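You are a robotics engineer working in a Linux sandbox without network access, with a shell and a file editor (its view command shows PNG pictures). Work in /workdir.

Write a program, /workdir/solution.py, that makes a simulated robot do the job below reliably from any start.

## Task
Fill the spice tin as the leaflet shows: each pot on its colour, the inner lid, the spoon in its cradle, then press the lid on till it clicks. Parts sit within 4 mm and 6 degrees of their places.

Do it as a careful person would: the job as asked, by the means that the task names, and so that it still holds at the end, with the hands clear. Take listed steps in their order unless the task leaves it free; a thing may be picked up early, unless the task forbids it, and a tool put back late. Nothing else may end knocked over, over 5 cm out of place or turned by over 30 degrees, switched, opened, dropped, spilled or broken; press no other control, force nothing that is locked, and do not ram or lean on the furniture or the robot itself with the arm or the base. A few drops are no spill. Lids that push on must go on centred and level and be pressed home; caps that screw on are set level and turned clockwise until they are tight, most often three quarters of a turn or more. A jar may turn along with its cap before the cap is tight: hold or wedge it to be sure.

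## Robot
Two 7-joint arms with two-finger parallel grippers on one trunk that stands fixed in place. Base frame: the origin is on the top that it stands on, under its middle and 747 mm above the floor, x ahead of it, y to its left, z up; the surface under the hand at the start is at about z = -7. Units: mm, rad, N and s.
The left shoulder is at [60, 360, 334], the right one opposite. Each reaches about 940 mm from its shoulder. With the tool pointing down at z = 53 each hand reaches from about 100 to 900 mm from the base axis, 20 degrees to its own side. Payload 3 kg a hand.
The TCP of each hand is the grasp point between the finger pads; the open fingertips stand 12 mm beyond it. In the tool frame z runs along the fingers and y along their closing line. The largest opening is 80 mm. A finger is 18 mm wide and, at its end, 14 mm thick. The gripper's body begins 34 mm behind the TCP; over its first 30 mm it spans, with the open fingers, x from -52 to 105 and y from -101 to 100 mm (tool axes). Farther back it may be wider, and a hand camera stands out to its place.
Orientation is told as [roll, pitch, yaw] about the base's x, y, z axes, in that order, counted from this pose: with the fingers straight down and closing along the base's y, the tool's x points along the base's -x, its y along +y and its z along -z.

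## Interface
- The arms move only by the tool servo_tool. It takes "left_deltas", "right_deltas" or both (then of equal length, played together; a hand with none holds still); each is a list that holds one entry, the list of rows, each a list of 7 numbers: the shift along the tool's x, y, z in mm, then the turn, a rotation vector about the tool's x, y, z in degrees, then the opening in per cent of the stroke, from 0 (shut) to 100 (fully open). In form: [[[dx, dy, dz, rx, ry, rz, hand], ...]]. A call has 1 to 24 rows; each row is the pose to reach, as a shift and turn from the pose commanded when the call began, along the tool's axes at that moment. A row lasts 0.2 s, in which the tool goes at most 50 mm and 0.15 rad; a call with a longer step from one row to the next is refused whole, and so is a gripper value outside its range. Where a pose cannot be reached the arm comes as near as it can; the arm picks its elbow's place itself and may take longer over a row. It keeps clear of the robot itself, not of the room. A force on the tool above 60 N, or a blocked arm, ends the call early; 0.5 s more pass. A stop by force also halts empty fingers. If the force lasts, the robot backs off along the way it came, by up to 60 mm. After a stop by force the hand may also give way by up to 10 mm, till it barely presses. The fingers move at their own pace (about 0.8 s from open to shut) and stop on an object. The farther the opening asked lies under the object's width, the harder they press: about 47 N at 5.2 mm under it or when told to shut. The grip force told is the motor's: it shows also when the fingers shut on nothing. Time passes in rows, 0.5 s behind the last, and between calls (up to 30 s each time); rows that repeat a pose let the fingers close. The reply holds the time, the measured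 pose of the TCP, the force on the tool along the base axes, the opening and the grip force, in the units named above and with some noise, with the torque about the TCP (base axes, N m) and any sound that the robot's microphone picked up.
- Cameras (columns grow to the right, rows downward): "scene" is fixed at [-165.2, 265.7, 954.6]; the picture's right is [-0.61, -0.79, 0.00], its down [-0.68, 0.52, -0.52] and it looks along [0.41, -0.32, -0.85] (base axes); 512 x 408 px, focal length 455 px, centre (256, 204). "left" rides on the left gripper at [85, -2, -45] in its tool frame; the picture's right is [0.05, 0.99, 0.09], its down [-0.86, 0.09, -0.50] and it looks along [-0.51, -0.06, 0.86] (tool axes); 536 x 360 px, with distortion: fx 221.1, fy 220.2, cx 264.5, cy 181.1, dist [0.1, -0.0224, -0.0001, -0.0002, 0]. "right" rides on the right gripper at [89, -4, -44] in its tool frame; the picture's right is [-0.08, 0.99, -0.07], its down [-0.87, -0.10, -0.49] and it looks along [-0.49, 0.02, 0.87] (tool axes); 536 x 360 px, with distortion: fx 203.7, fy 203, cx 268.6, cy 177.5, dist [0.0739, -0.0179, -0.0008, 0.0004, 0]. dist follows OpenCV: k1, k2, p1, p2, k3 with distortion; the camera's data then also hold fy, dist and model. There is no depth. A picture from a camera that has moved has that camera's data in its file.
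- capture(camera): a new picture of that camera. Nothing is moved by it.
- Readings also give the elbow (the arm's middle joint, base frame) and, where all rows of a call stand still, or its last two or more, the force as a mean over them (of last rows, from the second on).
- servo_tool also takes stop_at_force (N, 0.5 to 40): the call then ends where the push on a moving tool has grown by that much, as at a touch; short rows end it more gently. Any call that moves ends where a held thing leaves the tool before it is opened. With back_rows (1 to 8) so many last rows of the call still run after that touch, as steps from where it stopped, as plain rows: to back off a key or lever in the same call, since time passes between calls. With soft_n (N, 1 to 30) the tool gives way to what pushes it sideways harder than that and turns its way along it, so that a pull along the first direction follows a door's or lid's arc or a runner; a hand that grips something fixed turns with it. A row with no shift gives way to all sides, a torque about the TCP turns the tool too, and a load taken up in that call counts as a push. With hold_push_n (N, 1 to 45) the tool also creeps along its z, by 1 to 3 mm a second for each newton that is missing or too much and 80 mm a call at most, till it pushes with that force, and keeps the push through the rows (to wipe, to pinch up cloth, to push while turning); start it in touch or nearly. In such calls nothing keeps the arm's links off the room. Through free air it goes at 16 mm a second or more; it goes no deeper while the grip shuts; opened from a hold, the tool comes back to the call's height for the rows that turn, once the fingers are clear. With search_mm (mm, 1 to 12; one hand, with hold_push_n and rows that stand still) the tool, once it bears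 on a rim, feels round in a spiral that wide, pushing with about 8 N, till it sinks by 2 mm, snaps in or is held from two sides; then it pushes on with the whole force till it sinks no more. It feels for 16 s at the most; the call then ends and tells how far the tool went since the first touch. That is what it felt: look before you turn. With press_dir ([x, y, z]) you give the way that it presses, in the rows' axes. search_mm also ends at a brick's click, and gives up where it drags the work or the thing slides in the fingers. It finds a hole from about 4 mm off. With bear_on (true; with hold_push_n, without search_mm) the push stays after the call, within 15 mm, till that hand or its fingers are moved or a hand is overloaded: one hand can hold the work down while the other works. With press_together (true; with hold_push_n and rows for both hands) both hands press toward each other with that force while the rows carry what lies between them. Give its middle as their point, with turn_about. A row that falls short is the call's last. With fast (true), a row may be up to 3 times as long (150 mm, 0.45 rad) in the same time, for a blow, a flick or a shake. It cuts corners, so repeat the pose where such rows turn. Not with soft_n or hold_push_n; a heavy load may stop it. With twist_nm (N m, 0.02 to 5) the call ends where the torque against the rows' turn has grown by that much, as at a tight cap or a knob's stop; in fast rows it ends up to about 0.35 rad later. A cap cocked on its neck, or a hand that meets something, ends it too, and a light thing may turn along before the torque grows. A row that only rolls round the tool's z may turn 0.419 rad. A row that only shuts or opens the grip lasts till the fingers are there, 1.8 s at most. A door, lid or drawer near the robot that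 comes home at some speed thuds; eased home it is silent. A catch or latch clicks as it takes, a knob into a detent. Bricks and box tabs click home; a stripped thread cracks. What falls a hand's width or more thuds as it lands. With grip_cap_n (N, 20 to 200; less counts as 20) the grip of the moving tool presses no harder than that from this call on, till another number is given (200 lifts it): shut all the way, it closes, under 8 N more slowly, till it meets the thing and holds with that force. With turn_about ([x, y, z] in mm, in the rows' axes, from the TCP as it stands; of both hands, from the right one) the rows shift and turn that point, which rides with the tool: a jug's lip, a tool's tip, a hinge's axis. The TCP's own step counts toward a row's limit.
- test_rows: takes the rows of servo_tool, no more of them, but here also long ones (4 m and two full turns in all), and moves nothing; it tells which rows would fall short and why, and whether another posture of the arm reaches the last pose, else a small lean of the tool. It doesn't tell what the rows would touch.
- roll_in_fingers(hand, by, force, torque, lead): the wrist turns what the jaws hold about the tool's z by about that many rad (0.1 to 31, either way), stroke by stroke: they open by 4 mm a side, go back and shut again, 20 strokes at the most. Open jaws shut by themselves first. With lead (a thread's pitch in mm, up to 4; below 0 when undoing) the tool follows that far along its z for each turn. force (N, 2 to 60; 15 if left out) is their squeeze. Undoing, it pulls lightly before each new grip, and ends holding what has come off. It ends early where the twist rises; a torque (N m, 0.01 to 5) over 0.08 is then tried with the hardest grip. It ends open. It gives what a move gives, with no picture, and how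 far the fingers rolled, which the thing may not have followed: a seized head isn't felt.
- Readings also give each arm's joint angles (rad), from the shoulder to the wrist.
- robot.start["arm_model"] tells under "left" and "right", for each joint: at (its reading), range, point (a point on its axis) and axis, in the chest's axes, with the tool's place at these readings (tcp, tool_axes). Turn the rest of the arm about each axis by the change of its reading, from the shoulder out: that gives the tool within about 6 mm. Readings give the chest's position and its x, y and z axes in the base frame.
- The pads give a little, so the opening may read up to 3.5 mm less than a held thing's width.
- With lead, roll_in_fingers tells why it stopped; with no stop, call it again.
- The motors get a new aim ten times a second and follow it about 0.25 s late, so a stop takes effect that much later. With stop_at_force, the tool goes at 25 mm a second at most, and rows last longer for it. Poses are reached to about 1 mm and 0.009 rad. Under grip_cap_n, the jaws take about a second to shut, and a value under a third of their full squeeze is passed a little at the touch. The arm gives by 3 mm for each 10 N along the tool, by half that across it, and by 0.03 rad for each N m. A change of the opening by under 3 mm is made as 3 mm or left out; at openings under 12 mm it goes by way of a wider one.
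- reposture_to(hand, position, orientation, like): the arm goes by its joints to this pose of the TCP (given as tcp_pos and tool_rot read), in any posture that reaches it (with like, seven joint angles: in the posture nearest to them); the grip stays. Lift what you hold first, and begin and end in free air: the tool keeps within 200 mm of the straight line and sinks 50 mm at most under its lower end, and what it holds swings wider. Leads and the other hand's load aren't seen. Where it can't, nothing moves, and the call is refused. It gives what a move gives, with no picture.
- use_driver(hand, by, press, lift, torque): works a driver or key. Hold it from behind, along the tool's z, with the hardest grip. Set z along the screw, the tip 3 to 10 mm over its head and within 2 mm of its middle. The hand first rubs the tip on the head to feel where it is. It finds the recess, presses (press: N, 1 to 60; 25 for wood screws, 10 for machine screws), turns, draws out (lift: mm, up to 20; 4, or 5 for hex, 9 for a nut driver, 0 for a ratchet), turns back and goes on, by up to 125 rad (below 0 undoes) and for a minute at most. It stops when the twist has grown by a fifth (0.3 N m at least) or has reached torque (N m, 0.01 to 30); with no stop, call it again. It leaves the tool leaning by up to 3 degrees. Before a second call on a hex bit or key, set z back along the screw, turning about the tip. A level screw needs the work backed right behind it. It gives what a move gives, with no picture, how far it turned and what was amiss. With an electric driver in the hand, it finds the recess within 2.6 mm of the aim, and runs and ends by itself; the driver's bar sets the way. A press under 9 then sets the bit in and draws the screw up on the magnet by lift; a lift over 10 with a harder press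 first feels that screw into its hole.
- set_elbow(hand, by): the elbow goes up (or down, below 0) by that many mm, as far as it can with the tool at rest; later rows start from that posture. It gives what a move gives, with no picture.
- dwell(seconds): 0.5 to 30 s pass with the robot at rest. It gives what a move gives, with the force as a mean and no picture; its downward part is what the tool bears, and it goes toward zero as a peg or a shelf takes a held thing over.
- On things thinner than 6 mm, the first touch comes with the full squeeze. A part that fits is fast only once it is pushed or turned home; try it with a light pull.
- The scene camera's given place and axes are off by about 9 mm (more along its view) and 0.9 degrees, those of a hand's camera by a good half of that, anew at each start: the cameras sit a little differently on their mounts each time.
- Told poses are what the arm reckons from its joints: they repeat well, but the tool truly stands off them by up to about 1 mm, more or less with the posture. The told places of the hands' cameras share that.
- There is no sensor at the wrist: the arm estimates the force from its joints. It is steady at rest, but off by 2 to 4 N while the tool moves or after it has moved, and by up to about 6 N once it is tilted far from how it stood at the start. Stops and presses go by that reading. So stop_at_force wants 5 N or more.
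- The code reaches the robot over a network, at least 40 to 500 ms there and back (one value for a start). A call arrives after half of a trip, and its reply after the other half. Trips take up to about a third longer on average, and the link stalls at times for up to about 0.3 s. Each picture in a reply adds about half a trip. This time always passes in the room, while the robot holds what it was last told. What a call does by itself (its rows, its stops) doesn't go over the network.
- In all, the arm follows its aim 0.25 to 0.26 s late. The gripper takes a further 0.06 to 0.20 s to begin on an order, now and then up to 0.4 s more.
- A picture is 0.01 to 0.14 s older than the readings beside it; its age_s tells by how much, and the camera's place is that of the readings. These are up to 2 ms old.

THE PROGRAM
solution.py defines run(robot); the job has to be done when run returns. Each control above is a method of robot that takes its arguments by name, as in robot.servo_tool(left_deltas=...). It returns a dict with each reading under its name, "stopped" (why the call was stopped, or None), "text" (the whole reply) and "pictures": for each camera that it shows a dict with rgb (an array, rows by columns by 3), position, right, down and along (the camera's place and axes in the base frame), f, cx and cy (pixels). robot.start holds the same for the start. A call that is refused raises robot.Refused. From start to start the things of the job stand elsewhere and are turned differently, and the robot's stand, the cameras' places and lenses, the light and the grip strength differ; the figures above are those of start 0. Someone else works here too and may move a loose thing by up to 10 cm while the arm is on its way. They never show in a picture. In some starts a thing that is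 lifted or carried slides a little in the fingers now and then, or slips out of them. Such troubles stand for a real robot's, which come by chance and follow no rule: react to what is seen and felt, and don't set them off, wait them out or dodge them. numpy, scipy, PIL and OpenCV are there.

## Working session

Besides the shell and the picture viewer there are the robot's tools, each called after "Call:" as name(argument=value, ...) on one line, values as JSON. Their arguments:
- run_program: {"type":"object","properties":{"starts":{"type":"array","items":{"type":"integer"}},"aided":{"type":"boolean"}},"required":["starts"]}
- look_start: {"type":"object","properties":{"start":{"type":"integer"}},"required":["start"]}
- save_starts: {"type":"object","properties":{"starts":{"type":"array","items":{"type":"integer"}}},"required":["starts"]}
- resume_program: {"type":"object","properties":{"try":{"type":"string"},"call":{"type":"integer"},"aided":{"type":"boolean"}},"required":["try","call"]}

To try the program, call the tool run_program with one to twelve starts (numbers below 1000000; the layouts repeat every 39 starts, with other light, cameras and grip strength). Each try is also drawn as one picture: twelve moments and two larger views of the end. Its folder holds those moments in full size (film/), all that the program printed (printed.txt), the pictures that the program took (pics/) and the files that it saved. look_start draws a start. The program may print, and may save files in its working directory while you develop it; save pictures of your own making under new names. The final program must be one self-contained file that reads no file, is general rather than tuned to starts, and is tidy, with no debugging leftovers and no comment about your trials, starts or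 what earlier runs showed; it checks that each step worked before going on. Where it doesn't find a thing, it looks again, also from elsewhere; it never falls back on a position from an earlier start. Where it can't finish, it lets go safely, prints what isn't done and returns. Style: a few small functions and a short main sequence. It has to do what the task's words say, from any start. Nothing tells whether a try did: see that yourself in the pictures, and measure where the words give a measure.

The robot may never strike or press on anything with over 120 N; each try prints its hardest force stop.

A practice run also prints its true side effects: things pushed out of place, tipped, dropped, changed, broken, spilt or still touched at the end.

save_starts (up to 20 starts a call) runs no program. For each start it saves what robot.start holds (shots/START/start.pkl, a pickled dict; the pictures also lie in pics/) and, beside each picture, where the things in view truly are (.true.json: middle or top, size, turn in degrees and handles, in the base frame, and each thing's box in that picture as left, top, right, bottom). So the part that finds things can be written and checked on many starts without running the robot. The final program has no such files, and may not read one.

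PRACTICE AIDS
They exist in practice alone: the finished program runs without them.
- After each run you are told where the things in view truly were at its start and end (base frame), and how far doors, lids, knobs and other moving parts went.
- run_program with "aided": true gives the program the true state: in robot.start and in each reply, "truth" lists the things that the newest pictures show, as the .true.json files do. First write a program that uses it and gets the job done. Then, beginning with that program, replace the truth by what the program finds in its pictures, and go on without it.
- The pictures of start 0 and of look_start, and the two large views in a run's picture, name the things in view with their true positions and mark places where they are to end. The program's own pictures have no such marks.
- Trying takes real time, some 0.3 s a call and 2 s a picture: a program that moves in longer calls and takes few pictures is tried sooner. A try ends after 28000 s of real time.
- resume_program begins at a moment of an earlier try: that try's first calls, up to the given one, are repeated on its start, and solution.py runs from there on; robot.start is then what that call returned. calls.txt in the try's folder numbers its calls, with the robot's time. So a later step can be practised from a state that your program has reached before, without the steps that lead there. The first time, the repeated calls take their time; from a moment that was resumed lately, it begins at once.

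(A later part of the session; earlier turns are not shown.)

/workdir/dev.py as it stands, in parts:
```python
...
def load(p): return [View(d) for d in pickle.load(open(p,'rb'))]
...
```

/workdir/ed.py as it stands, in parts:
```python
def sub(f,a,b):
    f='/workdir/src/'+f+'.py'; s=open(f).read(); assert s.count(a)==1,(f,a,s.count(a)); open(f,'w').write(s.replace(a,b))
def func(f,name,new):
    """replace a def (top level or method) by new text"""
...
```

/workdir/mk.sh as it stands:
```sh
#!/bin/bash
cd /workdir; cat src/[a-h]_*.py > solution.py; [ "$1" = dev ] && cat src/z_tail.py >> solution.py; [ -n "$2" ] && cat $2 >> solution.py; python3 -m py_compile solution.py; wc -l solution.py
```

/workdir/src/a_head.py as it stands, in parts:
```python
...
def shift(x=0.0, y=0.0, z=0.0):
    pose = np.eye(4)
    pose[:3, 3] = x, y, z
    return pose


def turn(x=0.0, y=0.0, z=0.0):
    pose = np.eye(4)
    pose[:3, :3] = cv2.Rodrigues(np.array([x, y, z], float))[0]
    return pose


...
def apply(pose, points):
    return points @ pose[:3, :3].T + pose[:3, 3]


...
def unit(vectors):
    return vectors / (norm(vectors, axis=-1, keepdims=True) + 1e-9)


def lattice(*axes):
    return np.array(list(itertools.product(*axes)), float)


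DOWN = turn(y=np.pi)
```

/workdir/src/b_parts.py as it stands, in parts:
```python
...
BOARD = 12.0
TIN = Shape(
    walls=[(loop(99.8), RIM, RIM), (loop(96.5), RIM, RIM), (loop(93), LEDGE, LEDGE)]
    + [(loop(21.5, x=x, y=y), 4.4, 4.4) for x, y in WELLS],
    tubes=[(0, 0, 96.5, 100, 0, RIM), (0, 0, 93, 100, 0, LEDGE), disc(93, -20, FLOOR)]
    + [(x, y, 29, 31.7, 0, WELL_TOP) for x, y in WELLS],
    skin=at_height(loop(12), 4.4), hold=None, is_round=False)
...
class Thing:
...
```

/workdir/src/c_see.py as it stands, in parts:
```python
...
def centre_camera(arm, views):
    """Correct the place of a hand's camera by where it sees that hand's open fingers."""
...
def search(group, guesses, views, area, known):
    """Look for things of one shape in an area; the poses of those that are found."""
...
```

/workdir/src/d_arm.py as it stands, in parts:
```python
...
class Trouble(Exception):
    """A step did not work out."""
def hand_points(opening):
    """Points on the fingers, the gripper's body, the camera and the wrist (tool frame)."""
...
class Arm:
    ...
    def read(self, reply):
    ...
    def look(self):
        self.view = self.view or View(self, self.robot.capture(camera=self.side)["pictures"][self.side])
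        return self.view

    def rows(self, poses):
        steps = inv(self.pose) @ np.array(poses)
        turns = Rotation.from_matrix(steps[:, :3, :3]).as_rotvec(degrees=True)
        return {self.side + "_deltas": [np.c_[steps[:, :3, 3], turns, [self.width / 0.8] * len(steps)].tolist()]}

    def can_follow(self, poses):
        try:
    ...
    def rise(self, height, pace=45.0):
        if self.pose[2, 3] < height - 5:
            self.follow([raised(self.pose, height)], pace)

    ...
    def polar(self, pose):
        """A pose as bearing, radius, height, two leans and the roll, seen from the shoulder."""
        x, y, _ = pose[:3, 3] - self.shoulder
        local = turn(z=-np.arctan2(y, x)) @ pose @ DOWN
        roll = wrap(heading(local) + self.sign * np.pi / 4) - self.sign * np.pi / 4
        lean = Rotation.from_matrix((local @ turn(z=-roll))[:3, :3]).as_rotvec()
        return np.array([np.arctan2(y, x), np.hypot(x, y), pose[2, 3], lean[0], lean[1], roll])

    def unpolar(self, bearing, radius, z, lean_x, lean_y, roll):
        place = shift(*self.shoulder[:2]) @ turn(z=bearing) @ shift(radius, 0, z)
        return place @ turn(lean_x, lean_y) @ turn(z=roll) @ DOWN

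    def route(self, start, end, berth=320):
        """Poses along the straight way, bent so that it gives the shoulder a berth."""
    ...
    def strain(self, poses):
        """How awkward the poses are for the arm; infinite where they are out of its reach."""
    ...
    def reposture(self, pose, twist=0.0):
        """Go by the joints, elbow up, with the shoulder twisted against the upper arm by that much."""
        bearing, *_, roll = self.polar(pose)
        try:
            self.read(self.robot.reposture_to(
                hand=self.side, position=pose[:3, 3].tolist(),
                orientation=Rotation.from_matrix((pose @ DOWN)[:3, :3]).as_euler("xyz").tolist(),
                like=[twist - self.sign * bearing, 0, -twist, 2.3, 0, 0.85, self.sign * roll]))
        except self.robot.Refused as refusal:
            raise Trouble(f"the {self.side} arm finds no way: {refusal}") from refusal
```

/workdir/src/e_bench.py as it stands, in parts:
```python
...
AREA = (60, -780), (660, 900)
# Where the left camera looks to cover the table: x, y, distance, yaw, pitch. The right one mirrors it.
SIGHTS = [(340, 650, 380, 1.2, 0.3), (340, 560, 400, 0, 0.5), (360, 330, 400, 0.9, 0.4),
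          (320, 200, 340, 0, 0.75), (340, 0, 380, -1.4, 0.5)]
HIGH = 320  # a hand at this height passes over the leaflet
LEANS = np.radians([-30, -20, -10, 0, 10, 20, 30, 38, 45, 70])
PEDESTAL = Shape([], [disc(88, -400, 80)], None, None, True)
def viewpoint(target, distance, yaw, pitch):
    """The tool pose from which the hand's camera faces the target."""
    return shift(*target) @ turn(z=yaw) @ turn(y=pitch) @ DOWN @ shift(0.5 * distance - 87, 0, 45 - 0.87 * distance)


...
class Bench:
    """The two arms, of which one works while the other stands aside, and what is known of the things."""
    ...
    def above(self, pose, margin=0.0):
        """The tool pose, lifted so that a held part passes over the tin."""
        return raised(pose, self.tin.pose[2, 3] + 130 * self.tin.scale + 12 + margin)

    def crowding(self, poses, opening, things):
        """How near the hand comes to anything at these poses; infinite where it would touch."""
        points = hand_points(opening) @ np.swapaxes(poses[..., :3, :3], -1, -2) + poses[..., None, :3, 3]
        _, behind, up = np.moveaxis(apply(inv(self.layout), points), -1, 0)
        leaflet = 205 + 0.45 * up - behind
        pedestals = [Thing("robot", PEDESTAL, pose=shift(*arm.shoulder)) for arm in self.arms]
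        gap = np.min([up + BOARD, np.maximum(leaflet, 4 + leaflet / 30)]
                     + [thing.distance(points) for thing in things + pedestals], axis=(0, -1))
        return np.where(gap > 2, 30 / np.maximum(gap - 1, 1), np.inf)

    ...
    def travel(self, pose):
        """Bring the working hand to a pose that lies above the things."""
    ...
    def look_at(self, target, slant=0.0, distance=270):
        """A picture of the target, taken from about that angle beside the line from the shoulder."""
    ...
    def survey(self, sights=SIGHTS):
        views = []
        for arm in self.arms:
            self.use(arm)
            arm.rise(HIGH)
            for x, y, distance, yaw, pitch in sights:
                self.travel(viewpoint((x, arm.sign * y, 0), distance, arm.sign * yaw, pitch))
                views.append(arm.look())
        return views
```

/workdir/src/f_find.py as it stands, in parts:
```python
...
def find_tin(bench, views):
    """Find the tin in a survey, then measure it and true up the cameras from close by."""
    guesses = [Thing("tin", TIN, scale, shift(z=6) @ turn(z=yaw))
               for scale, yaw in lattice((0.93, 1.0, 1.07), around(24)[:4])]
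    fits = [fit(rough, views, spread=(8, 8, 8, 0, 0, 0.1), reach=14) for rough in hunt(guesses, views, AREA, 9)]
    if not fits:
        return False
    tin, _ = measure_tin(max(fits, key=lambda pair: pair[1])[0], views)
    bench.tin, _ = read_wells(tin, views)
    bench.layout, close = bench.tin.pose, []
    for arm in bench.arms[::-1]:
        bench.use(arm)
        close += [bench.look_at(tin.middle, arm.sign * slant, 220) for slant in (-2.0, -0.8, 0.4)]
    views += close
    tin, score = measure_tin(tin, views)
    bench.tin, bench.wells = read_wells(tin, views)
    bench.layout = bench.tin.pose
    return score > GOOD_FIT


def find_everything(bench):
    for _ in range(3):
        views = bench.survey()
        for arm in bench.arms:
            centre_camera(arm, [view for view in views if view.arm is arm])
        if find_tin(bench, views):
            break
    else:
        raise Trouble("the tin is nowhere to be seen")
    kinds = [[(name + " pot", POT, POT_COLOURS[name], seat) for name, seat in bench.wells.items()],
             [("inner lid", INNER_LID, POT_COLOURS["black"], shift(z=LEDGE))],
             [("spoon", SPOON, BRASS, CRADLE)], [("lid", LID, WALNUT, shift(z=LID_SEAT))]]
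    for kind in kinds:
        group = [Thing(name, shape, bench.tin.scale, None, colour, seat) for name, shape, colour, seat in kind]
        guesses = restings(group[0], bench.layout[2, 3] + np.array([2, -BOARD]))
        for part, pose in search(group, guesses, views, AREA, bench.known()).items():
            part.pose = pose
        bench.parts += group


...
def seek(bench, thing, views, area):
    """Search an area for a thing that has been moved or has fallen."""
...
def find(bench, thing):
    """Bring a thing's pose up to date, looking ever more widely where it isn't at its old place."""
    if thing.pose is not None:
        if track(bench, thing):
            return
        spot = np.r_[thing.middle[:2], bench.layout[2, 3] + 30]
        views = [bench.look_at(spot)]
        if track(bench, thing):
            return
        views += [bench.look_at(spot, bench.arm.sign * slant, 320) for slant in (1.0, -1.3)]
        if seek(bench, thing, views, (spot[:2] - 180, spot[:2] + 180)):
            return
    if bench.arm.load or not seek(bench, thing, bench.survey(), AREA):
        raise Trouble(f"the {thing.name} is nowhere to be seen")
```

View /workdir/tmp/a.png

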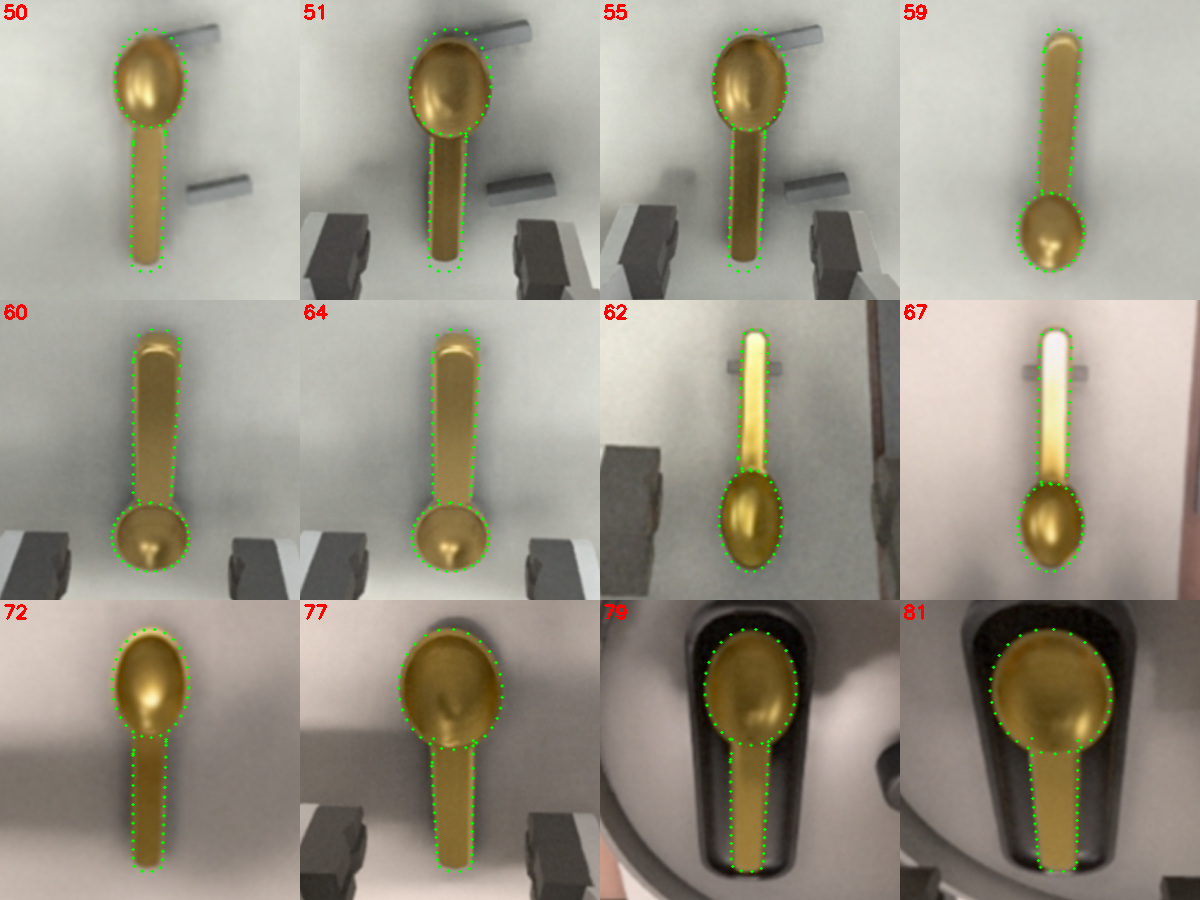

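```bash
cd /workdir && sed -n '/PUT spoon/,$p' runs/011_start21/log.txt | grep -v "track" | sed 's/F \[[^]]*\]//' | cut -c1-230 | head -90; cat tmp/t8.py; cat kin.py
```

```text
 373.5 PUT spoon
 373.5   seated? False [214.6   7.3] (0.0s)
 373.5   move left STOPOVER [401.6 146.8   7.7] (3.5s)
 378.9      servo r [298.1 -93.2 320.1] rot [ -0.  -0. 148.]  w 26.6 q [ 1.2 -0.6 -0.4  2.7 -0.2  1.1 -1.5] 
 382.4      repos r [ 233.6 -881.8  320. ] rot [ -0.  -0. -72.]  w 26.6 q [ 0.5 -0.1 -1.8  2.1 -0.1  1.   0.1] 
 387.8      repos l [ 175.  -106.3  319.3] rot [ 0. -0. 87.]  w 23.7 q [ 1.6 -0.2 -0.2  2.3 -0.   1.  -3.4] 
 387.8      test left hand would fall short: row 12, 13, 14, 15 (row 12: joint 2, 7 at its end (1 is at the shoulder); short by 31.0 mm and 2.513 rad; another posture of the arm reaches the last pose)
 387.8      test left hand would fall short: row 12, 13, 14, 15 (row 12: joint 2, 7 at its end (1 is at the shoulder); short by 32.0 mm and 2.548 rad; another posture of the arm reaches the last pose)
 387.8 TROUBLE the left arm can't move the spoon
 389.1      servo l [ 175.7 -106.   342.1] rot [ 0. -0. 88.]  w 40.6 q [ 1.6 -0.2 -0.2  2.3 -0.   1.1 -3.4] 
 389.1      test left hand would fall short: row 6 (row 6: joint 7 at its end (1 is at the shoulder); short by 12.0 mm and 2.147 rad; another posture of the arm reaches the last pose)
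 389.1      test left hand would fall short: row 6 (row 6: joint 7 at its end (1 is at the shoulder); short by 12.0 mm and 2.147 rad; another posture of the arm reaches the last pose)
 394.3      repos l [ 187.5 -103.   320.1] rot [ -0.   0. -92.]  w 40.6 q [ 1.3 -0.2  0.   2.3  0.   1.  -0.3] 
 396.1      servo l [ 217.5 -218.1  218.7] rot [  0.  -9. -92.]  w 40.6 q [ 1.2  0.2  0.1  2.1  0.   0.6 -0.3] 
 398.2      servo l [ 309.2 -109.3  233. ] rot [ -0.  20. -62.]  w 40.6 q [ 1.2  0.3 -0.1  1.9  0.   1.3 -0. ] 
 398.2   seated? False [213.7   1.6] (0.0s)
 398.2   move left STOPOVER [321.6 147.5   7.7] (3.6s)
 398.2      test left hand would fall short: row 6, 7, 8 (row 6: the arm would meet the other arm; short by 1.0 mm and 0.105 rad; another posture of the arm reaches the last pose)
 398.2      test left hand would fall short: row 6, 7, 8, 9 (row 6: the arm would meet the other arm; short by 2.0 mm and 0.332 rad; another posture of the arm reaches the last pose)
 398.2      test left hand would fall short: row 7, 8 (row 7: the arm would meet the robot's body; short by 92.0 mm and 0.0 rad; another posture of the arm reaches the last pose)
 403.3      servo l [ 308.8 -109.5  320.2] rot [ -0.  20. -62.]  w 40.6 q [ 1.2  0.2 -0.1  1.8  0.   1.5 -0. ] 
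 408.6      repos l [ 176.8 -105.7  320. ] rot [-0.  0. 89.]  w 40.6 q [ 1.5 -0.2 -0.1  2.3 -0.   1.  -3.4] 
 408.6      test left hand would fall short: row 12, 13, 14, 15 (row 12: joint 2, 7 at its end (1 is at the shoulder); short by 27.0 mm and 2.426 rad; another posture of the arm reaches the last pose)
 408.6      test left hand would fall short: row 12, 13, 14, 15 (row 12: joint 2, 7 at its end (1 is at the shoulder); short by 27.0 mm and 2.409 rad; another posture of the arm reaches the last pose)
 408.6      test left hand would fall short: row 7, 8, 12, 13, 14, 15 (row 7: the arm would meet the robot's body; short by 91.0 mm and 0.0 rad; another posture of the arm reaches the last pose)
 408.6 TROUBLE the left arm can't move the spoon
 409.9      servo l [ 176.8 -106.1  342.1] rot [ 0.  0. 89.]  w 40.6 q [ 1.5 -0.2 -0.1  2.3 -0.   1.1 -3.4] 
 415.5      servo l [ 208.9 -189.3  242.1] rot [   4.   -6. -127.]  w 40.6 q [ 1.4  0.1 -0.1  2.2  0.1  0.7 -1. ] 
 417.4      servo l [ 219.5 -215.4  219. ] rot [  0.  -8. -91.]  w 40.6 q [ 1.4  0.2 -0.1  2.1  0.1  0.6 -0.4] 
 419.4      servo l [ 309.1 -110.1  232.1] rot [ -0.  20. -62.]  w 40.6 q [ 1.4  0.3 -0.3  1.9  0.1  1.3 -0.1] 
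 419.4   seated? False [214.1   1.5] (0.0s)
 419.4   move right (0.0s)
 420.8      servo l [ 308.8 -110.5  321. ] rot [ -0.  20. -62.]  w 40.6 q [ 1.4  0.2 -0.3  1.8  0.   1.5 -0. ] 
 424.1      repos l [232.6 881.6 319.8] rot [ 0.  0. 72.]  w 40.6 q [ 0.5 -0.1 -1.7  2.1 -0.1  1.1  0.1] 
 427.7      repos r [ 408.2 -208.4  320.3] rot [ 0.  0. 89.]  w 26.6 q [ 0.4 -0.5 -0.   2.6 -0.   1.  -1.1] 
 431.0      servo r [ 217.1 -291.9  152. ] rot [-0. 45. 89.]  w 40.6 q [ 1.5 -0.5 -0.7  3.  -0.8  1.4 -0.1] 
 431.0      test right hand would fall short: row 7, 8 (row 7: the arm would meet the robot's body; short by 73.0 mm and 0.0 rad; another posture of the arm reaches the last pose)
 432.6      servo r [ 217.1 -291.9  319.9] rot [-0. 45. 90.]  w 40.6 q [ 1.5 -0.9 -0.4  2.8 -0.6  2.  -0.3] 
 435.1      repos r [ 406.8 -203.7  319.7] rot [ 0.  0. 91.]  w 40.6 q [ 0.4 -0.5  0.   2.6  0.   1.  -1.2] 
 435.1      test right hand would fall short: row 10 (row 10: the arm would meet the robot's body; short by 71.0 mm and 0.035 rad; another posture of the arm reaches the last pose)
 435.1      test right hand would fall short: row 7, 8 (row 7: the arm would meet the robot's body; short by 91.0 mm and 0.0 rad; another posture of the arm reaches the last pose)
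 435.1 TROUBLE the right arm can't move the spoon
 436.4      servo r [ 406.4 -203.9  341.9] rot [-0.  0. 91.]  w 40.6 q [ 0.4 -0.5  0.   2.6 -0.   1.1 -1.2] 
 436.4   seated? False [213.5   1.2] (0.0s)
 436.4   move left STOPOVER [241.6 148.3   7.7] (3.6s)
 444.0      repos r [ 232.7 -882.4  320.5] rot [  0.   0. -72.]  w 40.6 q [ 0.5 -0.1 -1.8  2.1 -0.1  1.1  0.1] 
 449.6      repos l [ 176.3 -106.1  319.6] rot [ 0.  0. 88.]  w 40.6 q [ 1.5 -0.2 -0.1  2.3 -0.   1.  -3.4] 
 449.6      test left hand would fall short: row 12, 13, 14, 15 (row 12: joint 7 at its end (1 is at the shoulder); short by 22.0 mm and 2.374 rad; another posture of the arm reaches the last pose)
 449.6      test left hand would fall short: row 12, 13, 14, 15 (row 12: joint 2, 7 at its end (1 is at the shoulder); short by 22.0 mm and 2.321 rad; another posture of the arm reaches the last pose)
 449.6 TROUBLE the left arm can't move the spoon
 450.9      servo l [ 176.1 -105.9  341.7] rot [ 0.  0. 88.]  w 40.6 q [ 1.5 -0.2 -0.1  2.3 -0.   1.1 -3.4] 
 450.9      test left hand would fall short: row 6 (row 6: joint 7 at its end (1 is at the shoulder); short by 11.0 mm and 2.147 rad; another posture of the arm reaches the last pose)
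 450.9      test left hand would fall short: row 6 (row 6: joint 7 at its end (1 is at the shoulder); short by 11.0 mm and 2.147 rad; another posture of the arm reaches the last pose)
 456.1      repos l [ 186.1 -103.7  320.3] rot [ -0.  -0. -92.]  w 40.6 q [ 1.2 -0.2  0.1  2.3  0.   1.  -0.3] 
 457.9      servo l [ 217.3 -212.8  216.7] rot [  0.  -8. -92.]  w 40.6 q [ 1.3  0.2 -0.   2.1  0.1  0.6 -0.3] 
 459.9      servo l [ 308.9 -109.6  232.8] rot [ -0.  20. -62.]  w 40.6 q [ 1.2  0.3 -0.1  1.9  0.   1.3 -0. ] 
 459.9   seated? False [215.1   1.7] (0.0s)
 459.9   move left STOPOVER [ 317.1 -332.5    7.7] (3.5s)
 459.9      test left hand would fall short: row 6, 7, 8, 9, 10 (row 6: the arm would meet the other arm; short by 1.0 mm and 0.122 rad; another posture of the arm reaches the last pose)
 459.9      test left hand would fall short: row 6, 7, 8, 9, 10 (row 6: the arm would meet the other arm; short by 2.0 mm and 0.332 rad; another posture of the arm reaches the last pose)
 465.0      servo l [ 309.  -110.2  320.9] rot [ -0.  19. -62.]  w 40.6 q [ 1.2  0.2 -0.1  1.8  0.   1.5 -0. ] 
 470.2      repos l [ 176.7 -106.1  320. ] rot [ 0.  0. 90.]  w 40.6 q [ 1.5 -0.2 -0.2  2.3 -0.   1.  -3.4] 
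 472.1      servo l [ 216.6 -264.1  151.7] rot [ 0. 19. 90.]  w 40.6 q [ 1.3  0.4  0.   2.1  0.2  0.3 -3.6] 
 474.2      servo l [ 217.6 -261.6  153. ] rot [-1. 12. 90.]  w 40.6 q [ 1.3  0.4  0.1  2.   0.   0.5 -3.4] 
 478.8      servo l [ 216.2 -254.6   51.8] rot [-1. 12. 91.]  w 40.6 q [ 1.2  0.6  0.1  2.  -0.1  0.3 -3.4] 
 481.1      servo l [ 216.8 -261.5   25.9] rot [ 1. 10. 89.]  w 40.6 q [ 1.2  0.7  0.2  1.9 -0.1  0.3 -3.3] 
 482.6      servo l [ 217.1 -261.6   26. ] rot [ 0. 10. 90.]  w 24.6 q [ 1.2  0.7  0.2  1.9 -0.1  0.3 -3.3] 
 484.6      servo l [ 217.9 -260.9  152.7] rot [ 1. 10. 90.]  w 23.4 q [ 1.1  0.5  0.2  2.  -0.1  0.5 -3.4] 
 488.9      servo l [ 289.  -332.6  152.8] rot [  0.  10. 179.]  w 23.4 q [ 1.5  0.7 -0.2  1.5 -0.   0.9 -1.8] 
 494.5      servo l [ 288.3 -331.    39.3] rot [  0.  10. 179.]  w 23.4 q [ 1.4  0.9 -0.2  1.4 -0.   0.7 -1.8] 
 497.6      servo l [ 289.  -331.7   21.5] rot [  0.  10. 179.]  w 23.4 q [ 1.4  1.  -0.2  1.4 -0.   0.7 -1.8] stopped in row 11 (left hand): TOUCH
 497.6   lower ok dz -0.7 (0.1s)
 499.2      servo l [ 289.4 -331.7   21.4] rot [  0.  10. 179.]  w 32.3 q [ 1.4  1.  -0.2  1.4 -0.   0.7 -1.8] 
 501.2      servo l [ 284.8 -330.   152.5] rot [  0.  10. 179.]  w 32.3 q [ 1.4  0.7 -0.2  1.5 -0.   0.9 -1.8] 
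 505.6      servo l [ 307.9 -110.7  231.7] rot [  0.  20. -62.]  w 32.3 q [ 1.6  0.3 -0.6  1.9  0.2  1.3 -0.1] 
 505.6   seated? False [264.6  92.1] (0.0s)
 505.6   seated? False [264.6  92.1] (0.0s)
 505.6   move left (0.0s)
 509.1      servo l [ 316.2 -332.   153. ] rot [ 1.  0. -0.]  w 40.3 q [ 1.6  0.9 -0.6  1.3  0.5  1.1  1. ] 
 511.2      servo l [ 322.9 -333.   152.7] rot [ 3. -2. -2.]  w 40.3 q [ 1.6  0.9 -0.6  1.3  0.5  1.1  1. ] 
 516.2      servo l [ 321.4 -335.    40.5] rot [ 4. -2. -2.]  w 40.3 q [ 1.6  1.1 -0.5  1.2  0.5  1.   1. ] 
 518.7      servo l [ 322.8 -333.8   24.4] rot [ 7. -1. -2.]  w 40.3 q [ 1.5  1.2 -0.5  1.1  0.5  1.1  1. ] stopped in row 8 (left hand): TOUCH
 518.7 TROUBLE the fingers met something at the spoon
 520.6      servo l [ 321.7 -335.7  151.5] rot [ 7. -1. -2.]  w 40.3 q [ 1.6  1.  -0.6  1.1  0.4  1.3  1. ] 
 523.8      servo l [ 306.7 -106.7  232.5] rot [ -0.  20. -62.]  w 40.3 q [ 1.6  0.3 -0.5  2.   0.1  1.3 -0.1] 
 523.8   seated? False [268.6  90.9] (0.0s)
 523.8   move left (0.0s)
 527.3      servo l [ 322.2 -332.5  151.5] rot [ 4. -3. -2.]  w 40.3 q [ 1.6  0.9 -0.6  1.3  0.4  1.1  1. ] 
 529.4      servo l [ 321.8 -332.7  153.5] rot [-0. -0. -2.]  w 40.3 q [ 1.6  0.9 -0.6  1.3  0.5  1.1  0.9] 
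 534.5      servo l [ 321.4 -333.7   39.7] rot [ 0.  0. -2.]  w 40.3 q [ 1.6  1.1 -0.5  1.3  0.5  0.9  0.9] 
import sys; sys.path.insert(0,'/workdir/tmp')
from t4 import *
for i in range(39):
    b=mkbench(i)
    if not b or 'spoon' not in [p.name for p in b.parts]: continue
    b.arm=b.arms[1]
    for p in b.parts:
        if p.name=='spoon': break
        p.pose=b.seat(p)
    out=[]
    for a in b.arms:
        o=b.options(a,p,b.seat(p))
        out.append(a.side[0]+' '+' '.join('%d:x%d/%d'%(c,(inv(p.frame)@tk)[0,3].round(),round(np.degrees(np.arcsin(lv[2,0])))) for c,tk,lv in o[:3]))
    print(i,p.middle[:2].round(),round(np.degrees(heading(p.pose))),' | '.join(out))
import numpy as np
from scipy.spatial.transform import Rotation as Rot
DOWN = np.diag([-1.0, 1.0, -1.0])
RANGE=np.array([[-2.86234, 2.86234], [-1.72788, 1.72788], [-2.86234, 2.86234], [0.10472, 3.03687], [-2.86234, 2.86234], [-0.57596, 3.12414], [-3.64774, 2.07694]])
def rz(a): return Rot.from_rotvec(np.multiply.outer(a,[0,0,1.])).as_matrix()
def ry(a): return Rot.from_rotvec(np.multiply.outer(a,[0,1.,0])).as_matrix()
A=np.array([82.5,0,316.]);B=np.array([-82.5,0,384.]);C=np.array([-88.,0,207.]);S=np.array([60.,-360,334]);M=np.diag([1.,-1,1])
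def fk(side,q):
    R3=rz(q[0])@ry(q[1])@rz(q[2]);E=S+R3@A;R4=R3@ry(q[3]);W=E+R4@B;R6=R4@rz(q[4])@ry(q[5]);p=W+R6@C;R=R6@rz(q[6])
    return (p,R) if side=='right' else (M@p,M@R@M)
def ik(side,p,R,n=240):
    if side=='left': p,R=M@p,M@R@M
    q7=np.tile(np.linspace(*RANGE[6],n),2); flip=np.repeat([0,1],n)
    R6=R@rz(-q7); v=p-R6@C-S
    la,lb=np.linalg.norm(A),np.linalg.norm(B)
    with np.errstate(invalid='ignore'):
        q4=np.arccos(((v*v).sum(1)-la*la-lb*lb)/(2*la*lb))+np.arctan2(A[0],A[2])-np.arctan2(B[0],B[2])
        ux=A[0]*np.cos(q4)-A[2]*np.sin(q4)+B[0]; uz=A[0]*np.sin(q4)+A[2]*np.cos(q4)+B[2]
        v6=np.einsum('nji,nj->ni',R6,v)
        q5=np.arcsin(-v6[:,1]/ux)
    q5=np.where(flip,np.sign(q5)*np.pi-q5,q5)
    q6=np.arctan2(ux*np.cos(q5),uz)-np.arctan2(v6[:,0],v6[:,2]); q6=(q6+1.5)%(2*np.pi)-1.5
    ok=np.isfinite(q6)
    if not ok.any(): return np.zeros((0,7))
    q4,q5,q6,q7,R6=q4[ok],q5[ok],q6[ok],q7[ok],R6[ok]
    e=Rot.from_matrix(R6@ry(-q6)@rz(-q5)@ry(-q4)).as_euler('ZYZ')
    e2=np.c_[e[:,0]-np.sign(e[:,0])*np.pi,-e[:,1],e[:,2]-np.sign(e[:,2])*np.pi]
    t=np.c_[q4,q5,q6,q7]
    return np.r_[np.c_[e,t],np.c_[e2,t]]
def margin(q): return np.minimum(q-RANGE[:,0],RANGE[:,1]-q).min(-1)
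```

```bash
cd /workdir && cat ed.py && python3 - <<'E'
from ed import *
sub('d_arm','''        turns = Rotation.from_matrix(steps[:, :3, :3]).as_rotvec(degrees=True)
''','''        turns = Rotation.from_matrix(steps[:, :3, :3]).as_rotvec(degrees=True)
        for last, this in zip(turns, turns[1:]):  # count on past half a turn
            this -= 360 * unit(this) * (norm(this - last) > 180)
''')
sub('d_arm','''        try:
            self.read(self.robot.reposture_to(''','''        try:
            reply = self.read(self.robot.reposture_to(''')
sub('d_arm','''finds no way: {refusal}") from refusal
''','''finds no way: {refusal}") from refusal
        if reply["stopped"]:
            raise Trouble(f"the {self.side} arm stopped: {reply['stopped']}")
''')
sub('e_bench','''SIGHTS = [(340, 650, 380, 1.2, 0.3), (340, 560, 400, 0, 0.5), (360, 330, 400, 0.9, 0.4),
          (320, 200, 340, 0, 0.75), (340, 0, 380, -1.4, 0.5)]
''','''INNER_SIGHTS = [(350, 290, 400, 0, 0.4), (310, 170, 340, 0, 0.7), (340, 60, 380, -0.9, 0.4)]
OUTER_SIGHTS = [(360, 380, 400, 0.9, 0.4), (340, 550, 400, 0, 0.5), (340, 660, 380, 1.2, 0.3)]
''')
func('e_bench','use','''    def room(self, arm):
        """How far a hand may go to its side. There may be a wall beyond the work and the robot's own width."""
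        return 320 if self.layout is None else np.clip(arm.sign * self.layout[1, 3] + 670, 320, 780)

    def use(self, arm):
        """Work with this arm; the other stands aside, with its shoulder turned away if it has the room."""
        for other in self.arms:
            if other is not arm and other not in self.aside:
                bearing, radius, *_ = other.polar(shift(430, other.sign * self.room(other)) @ DOWN)
                other.rise(HIGH)
                other.reposture(other.unpolar(bearing, radius, HIGH, 0, 0, 0), (radius > 470) * (abs(bearing) + 0.6))
                self.aside.add(other)
        self.arm = arm
''')
func('e_bench','survey','''    def survey(self, arm, sights):
        """Pictures of the table from those sights for which the arm has room."""
        views = []
        self.use(arm)
        for x, y, distance, yaw, pitch in sights:
            if y < self.room(arm):
                arm.rise(HIGH - 80)
                self.travel(viewpoint((x, arm.sign * y, 0), distance, arm.sign * yaw, pitch))
                views.append(arm.look())
        return views
''')
sub('e_bench','''        _, behind, up = np.moveaxis''','''        beside, behind, up = np.moveaxis''')
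sub('e_bench','''np.min([up + BOARD, np.maximum''','''np.min([up + BOARD, 830 - np.abs(beside), np.maximum''')
sub('f_find','''    bench.layout, close = bench.tin.pose, []
    for arm in bench.arms[::-1]:
        bench.use(arm)
        close += [bench.look_at(tin.middle, arm.sign * slant, 220) for slant in (-2.0, -0.8, 0.4)]
    views += close
''','''    bench.layout = bench.tin.pose
    for arm in bench.arms[::-1]:
        views += bench.survey(arm, OUTER_SIGHTS)
        views += [bench.look_at(tin.middle, arm.sign * slant, 220) for slant in (0.4, -0.8, -2.0)]
''')
sub('f_find','''        views = bench.survey()
        for arm in bench.arms:
            centre_camera(arm, [view for view in views if view.arm is arm])
''','''        views = []
        for arm in bench.arms:
            views += bench.survey(arm, INNER_SIGHTS)
            centre_camera(arm, views[-len(INNER_SIGHTS):])
''')
sub('f_find','''    if bench.arm.load or not seek(bench, thing, bench.survey(), AREA):
''','''    views = [view for arm in bench.arms if not bench.arm.load for view in bench.survey(arm, INNER_SIGHTS + OUTER_SIGHTS)]
    if not seek(bench, thing, views, AREA):
''')
E
cat > tmp/x_ped.py <<'E'

def _run(robot):
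    import pickle
    b = Bench(robot); rng = np.random.default_rng(0); out = []
    b.layout = shift(299, -92, 8) @ turn(z=-np.pi / 2); b.tin = Thing('tin', TIN, 1.0, b.layout)
    for arm in b.arms:
        b.use(arm); arm.width = 41
        b.travel(shift(330, -130, 250) @ turn(z=-arm.sign * 0.9) @ DOWN)
        n = 0
        while n < 260:
            P = shift(rng.uniform(160, 260), rng.uniform(-340, -220), 27) @ turn(z=rng.choice([-1, 1]) * np.pi / 2 + rng.uniform(-.7, .7)) @ turn(y=rng.uniform(-.5, .8)) @ DOWN
            d = Thing('r', PEDESTAL, pose=shift(*b.arms[1].shoulder)).distance(apply(P, hand_points(41))).min()
            if not -5 < d < 60 or not np.isfinite(arm.strain(P) + arm.strain(b.above(P))): continue
            n += 1
            t = robot.r.test_rows(**arm.rows([*arm.route(arm.pose, b.above(P)), P]))['text']
            out.append((arm.side, P, d, t))
    pickle.dump(out, open('ped.pkl', 'wb'))
E
./mk.sh dev tmp/x_ped.py
```

```text
def sub(f,a,b):
    f='/workdir/src/'+f+'.py'; s=open(f).read(); assert s.count(a)==1,(f,a,s.count(a)); open(f,'w').write(s.replace(a,b))
def func(f,name,new):
    """replace a def (top level or method) by new text"""
    import re
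    f='/workdir/src/'+f+'.py'; L=open(f).read().split('\n')
    i=[k for k,l in enumerate(L) if re.match(r'\s*def '+name+r'\(',l)]; assert len(i)==1,(name,i); i=i[0]
    ind=len(L[i])-len(L[i].lstrip()); j=i+1
    while j<len(L) and (not L[j].strip() or len(L[j])-len(L[j].lstrip())>ind): j+=1
    while not L[j-1].strip(): j-=1
    if not new:
        while j<len(L) and not L[j].strip(): j+=1
    L[i:j]=new.strip('\n').split('\n') if new else []; open(f,'w').write('\n'.join(L))
1144 solution.py
```

Call:
run_program(starts=[21], aided=true)

```text
start 21: the program ran to its end; ended at 51 s after 529 calls; force stops 0; side effects: none; picture: runs/012_start21/film.png
truly, at the start (base frame, mm): yellow spice pot middle [448.0, 299.0, 23.0], turned 166.0 degrees; red spice pot middle [170.0, 116.0, 35.0], turned -35.0 degrees; green spice pot middle [205.0, 227.0, 35.0], turned -98.0 degrees; black spice pot middle [366.0, 296.0, 23.0], turned 155.0 degrees; blue spice pot middle [453.0, 108.0, 35.0], turned 157.0 degrees; orange spice pot middle [412.0, 193.0, 35.0], turned -85.0 degrees; purple spice pot middle [330.0, 69.0, 35.0], turned -138.0 degrees; flat inner lid middle [402.0, -291.0, 17.0], turned -157.0 degrees; brass spice spoon middle [217.0, -290.0, 19.0], turned -91.0 degrees; spice tin lid middle [240.0, -582.0, 27.0], turned -139.0 degrees; leaflet middle [613.0, -109.0, 129.0], turned -88.0 degrees; white prep board middle [327.0, -168.0, 5.0], turned -91.0 degrees; steel spice tin middle [299.0, -92.0, 46.0], turned -91.0 degrees
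truly, at the end (base frame, mm): yellow spice pot middle [448.0, 299.0, 23.0], turned 166.0 degrees; red spice pot middle [170.0, 116.0, 35.0], turned -35.0 degrees; green spice pot middle [205.0, 227.0, 35.0], turned -98.0 degrees; black spice pot middle [366.0, 296.0, 23.0], turned 155.0 degrees; blue spice pot middle [453.0, 108.0, 35.0], turned 157.0 degrees; orange spice pot middle [412.0, 193.0, 35.0], turned -85.0 degrees; purple spice pot middle [330.0, 69.0, 35.0], turned -138.0 degrees; flat inner lid middle [402.0, -291.0, 17.0], turned -157.0 degrees; brass spice spoon middle [217.0, -290.0, 19.0], turned -91.0 degrees; spice tin lid middle [240.0, -582.0, 27.0], turned -139.0 degrees; steel spice tin middle [299.0, -92.0, 46.0], turned -91.0 degrees; white prep board middle [327.0, -168.0, 5.0], turned -91.0 degrees; leaflet middle [613.0, -109.0, 129.0], turned -88.0 degrees; wooden tasting tray middle [548.0, 805.0, 6.0], turned -91.0 degrees
```

```bash
cd /workdir && cat runs/012_start21/log.txt | cut -c1-200; cat > tmp/t10.py <<'E'
import sys; sys.path.insert(0,'/workdir')
from dv import *
import collections
O=pickle.load(open('runs/012_start21/ped.pkl','rb'))
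for side in ('left','right'):
    print(side)
    for lo in range(-5,60,5):
        c=collections.Counter((re.search(r'\(row (\d+: [^;(]*)',t) or [0,'ok'])[1].replace('the arm would meet','') for s,P,d,t in O if s==side and lo<=d<lo+5)
        print(lo,dict(c))
E
python3 tmp/t10.py
```

```text
   1.3      servo r [ 662.5 -152.   319.8] rot [0. 0. 0.] F [0.2 0.  0.4] w 80.0 q [ 0.3  0.3  0.1  1.7 -0.   1.1  0.3] 
   4.3      repos r [ 429.8 -762.2  319.5] rot [  0.   0. -47.] F [-0.6  0.4  1.2] w 80.0 q [ 0.4  0.  -1.2  2.1  0.   1.  -0. ] 
   7.5      servo l [ 329.3 -130.2  249.7] rot [  0.   0. -52.] F [ 1.   0.6 -0.4] w 41.0 q [ 0.6  0.1  0.5  2.1 -0.1  0.9  0.2] 
  25.4      servo l [ 330.3 -129.   320.6] rot [  0.   0. -52.] F [1.9 0.5 0. ] w 41.0 q [ 0.5  0.1  0.5  2.  -0.   1.1  0.2] 
  28.0      repos l [429.4 578.5 319.9] rot [-0.  0. 31.] F [ 1.1 -0.8 -0.4] w 41.0 q [-0.5 -0.3 -0.   2.5 -0.   1.   0. ] 
  30.8      repos r [ 349.6 -113.3  319.4] rot [ 0. -0. 52.] F [ 2.3 -0.2  1.9] w 80.0 q [ 0.7 -0.5  0.   2.6  0.   1.  -0.2] 
  32.6      servo r [ 329.4 -130.8  249.9] rot [ 0.  0. 52.] F [0.6 0.1 0.5] w 41.0 q [ 0.7 -0.5  0.   2.8  0.   0.8 -0.2] 
  32.6 END cpu 3.445457311
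left
-5 {"7:  the robot's body": 28, 'ok': 1, '6:  the other arm': 1}
0 {"7:  the robot's body": 30, "6:  the robot's body": 1, 'ok': 1, '6:  the other arm': 3}
5 {'ok': 12, '7:  the other arm': 1, "7:  the robot's body": 13}
10 {'ok': 20, "7:  the robot's body": 11, '6:  the other arm': 1}
15 {'ok': 20, "7:  the robot's body": 3}
20 {'ok': 30, "7:  the robot's body": 1}
25 {'ok': 16}
30 {'ok': 20}
35 {'ok': 19}
40 {'ok': 10}
45 {'ok': 9}
50 {'ok': 3}
55 {'ok': 6}
right
-5 {'ok': 7}
0 {"7:  the robot's body": 1, 'ok': 10}
5 {'ok': 14, "7:  the robot's body": 1}
10 {'ok': 15, "7:  the robot's body": 1}
15 {'ok': 25}
20 {'ok': 19}
25 {'ok': 32}
30 {'ok': 27}
35 {'ok': 34}
40 {'ok': 18}
45 {'ok': 21}
50 {'ok': 20}
55 {'ok': 15}
```

```bash
cd /workdir && cat >> tmp/t10.py <<'E'
S=np.array([60,-360,334.])
for side in ('left','right'):
    D=[(apply(P,hand_points(41))-S,"body" in t,P,t) for s,P,d,t in O if s==side and 'other arm' not in t]
    pts=np.array([d[0] for d in D]); bad=np.array([d[1] for d in D]); res=[]
    for dx,top in lattice(range(-40,41,5),(-260,-230,-200,-150,80)):
        d=np.where(pts[...,2]<top,np.hypot(pts[...,0]-dx,pts[...,1]),999).min(1)
        r=d[bad].max(); res.append(((d[~bad]<r).sum(),dx,top,round(r,1),round(d[~bad].min(),1)))
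    print(side,sorted(res)[:6])
for s,P,d,t in O:
    if 'body' in t and (d>12 or s=='right'): print(s,P[:2,3],Rotation.from_matrix((P@DOWN)[:3,:3]).as_euler('xyz',degrees=True).round(),round(d),re.search('short by [^;]*',t)[0])
E
python3 tmp/t10.py | tail -22
```

```text
15 {'ok': 25}
20 {'ok': 19}
25 {'ok': 32}
30 {'ok': 27}
35 {'ok': 34}
40 {'ok': 18}
45 {'ok': 21}
50 {'ok': 20}
55 {'ok': 15}
left [(np.int64(37), np.float64(-25.0), np.float64(-260.0), np.float64(128.7), np.float64(107.4)), (np.int64(38), np.float64(-35.0), np.float64(-260.0), np.float64(137.5), np.float64(112.4)), (np.int64(38), np.float64(-30.0), np.float64(-260.0), np.float64(133.0), np.float64(109.8)), (np.int64(39), np.float64(-40.0), np.float64(-260.0), np.float64(142.0), np.float64(115.1)), (np.int64(39), np.float64(30.0), np.float64(-230.0), np.float64(83.6), np.float64(67.6)), (np.int64(41), np.float64(-20.0), np.float64(-260.0), np.float64(124.8), np.float64(105.1))]
right [(np.int64(17), np.float64(40.0), np.float64(-230.0), np.float64(84.8), np.float64(65.8)), (np.int64(19), np.float64(35.0), np.float64(-230.0), np.float64(89.3), np.float64(70.8)), (np.int64(22), np.float64(30.0), np.float64(-230.0), np.float64(93.8), np.float64(75.8)), (np.int64(26), np.float64(15.0), np.float64(-200.0), np.float64(86.7), np.float64(72.7)), (np.int64(27), np.float64(10.0), np.float64(-200.0), np.float64(90.3), np.float64(76.8)), (np.int64(28), np.float64(20.0), np.float64(-200.0), np.float64(83.2), np.float64(68.3))]
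left [ 234.44 -237.77] [  0.  33. -74.] 14 short by 72.0 mm and 0.0 rad
left [ 252.69 -289.94] [  0.  21. -81.] 14 short by 86.0 mm and 0.0 rad
left [ 230.58 -256.59] [  0.  -5. 117.] 13 short by 86.0 mm and 0.0 rad
left [ 256.97 -308.13] [  0. -18. -69.] 17 short by 86.0 mm and 0.0 rad
left [ 217.63 -227.92] [ -0.   5. -52.] 21 short by 59.0 mm and 0.0 rad
left [ 214.86 -237.48] [  0.  -3. -50.] 13 short by 87.0 mm and 0.0 rad
left [ 243.64 -267.07] [ -0. -20. -53.] 15 short by 86.0 mm and 0.0 rad
left [ 240.03 -261.04] [ -0.   4. -59.] 19 short by 50.0 mm and 0.0 rad
right [ 213.22 -290.26] [-0. 31. 59.] 3 short by 9.0 mm and 0.0 rad
right [ 211.1  -297.57] [ 0. 36. 66.] 12 short by 10.0 mm and 0.0 rad
right [ 235.07 -297.75] [-0. 46. 97.] 10 short by 87.0 mm and 0.0 rad
```

```bash
cd /workdir && cat > tmp/t11.py <<'E'
import sys; sys.path.insert(0,'/workdir')
from dv import *
O=pickle.load(open('runs/012_start21/ped.pkl','rb'))
S=np.array([60,-360,0.])
for sides in (['left'],['right'],['left','right']):
    D=[(apply(P,hand_points(41))-S,"body" in t) for s,P,d,t in O if s in sides and 'other arm' not in t]
    pts=np.array([d[0] for d in D]); bad=np.array([d[1] for d in D]); res=[]
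    for hx,hy,top in lattice(range(-40,81,10),range(0,101,10),(100,140,180,400)):
        d=np.where(pts[...,2]<top,np.hypot(np.maximum(pts[...,0]-hx,0),np.maximum(np.abs(pts[...,1])-hy,0)),999).min(1)
        err=min((((d<r)!=bad).sum(),round(r,1)) for r in d); res.append((int(err[0]),float(err[1]),int(hx),int(hy),int(top),float(d[bad].max().round(1))))
    print(sides,sorted(res)[:6])
E
python3 tmp/t11.py
```

```text
['left'] [(15, 90.0, 10, 0, 100, 100.3), (16, 83.5, 20, 0, 140, 92.2), (16, 83.5, 20, 0, 180, 92.2), (16, 90.0, 10, 0, 140, 100.3), (16, 90.0, 10, 0, 180, 100.3), (17, 77.7, 20, 10, 100, 87.0)]
['right'] [(2, 2.3, 80, 60, 100, 35.5), (2, 7.6, 70, 70, 100, 41.7), (2, 11.4, 70, 60, 100, 41.7), (2, 12.0, 80, 50, 100, 39.0), (2, 16.4, 70, 50, 100, 48.2), (2, 20.2, 60, 60, 100, 51.7)]
['left', 'right'] [(18, 90.0, 10, 0, 100, 119.0), (19, 77.7, 20, 10, 100, 105.7), (19, 83.5, 20, 0, 100, 110.2), (20, 70.7, 30, 10, 100, 97.0), (21, 64.7, 30, 20, 100, 92.5), (23, 57.6, 40, 20, 100, 84.1)]
```

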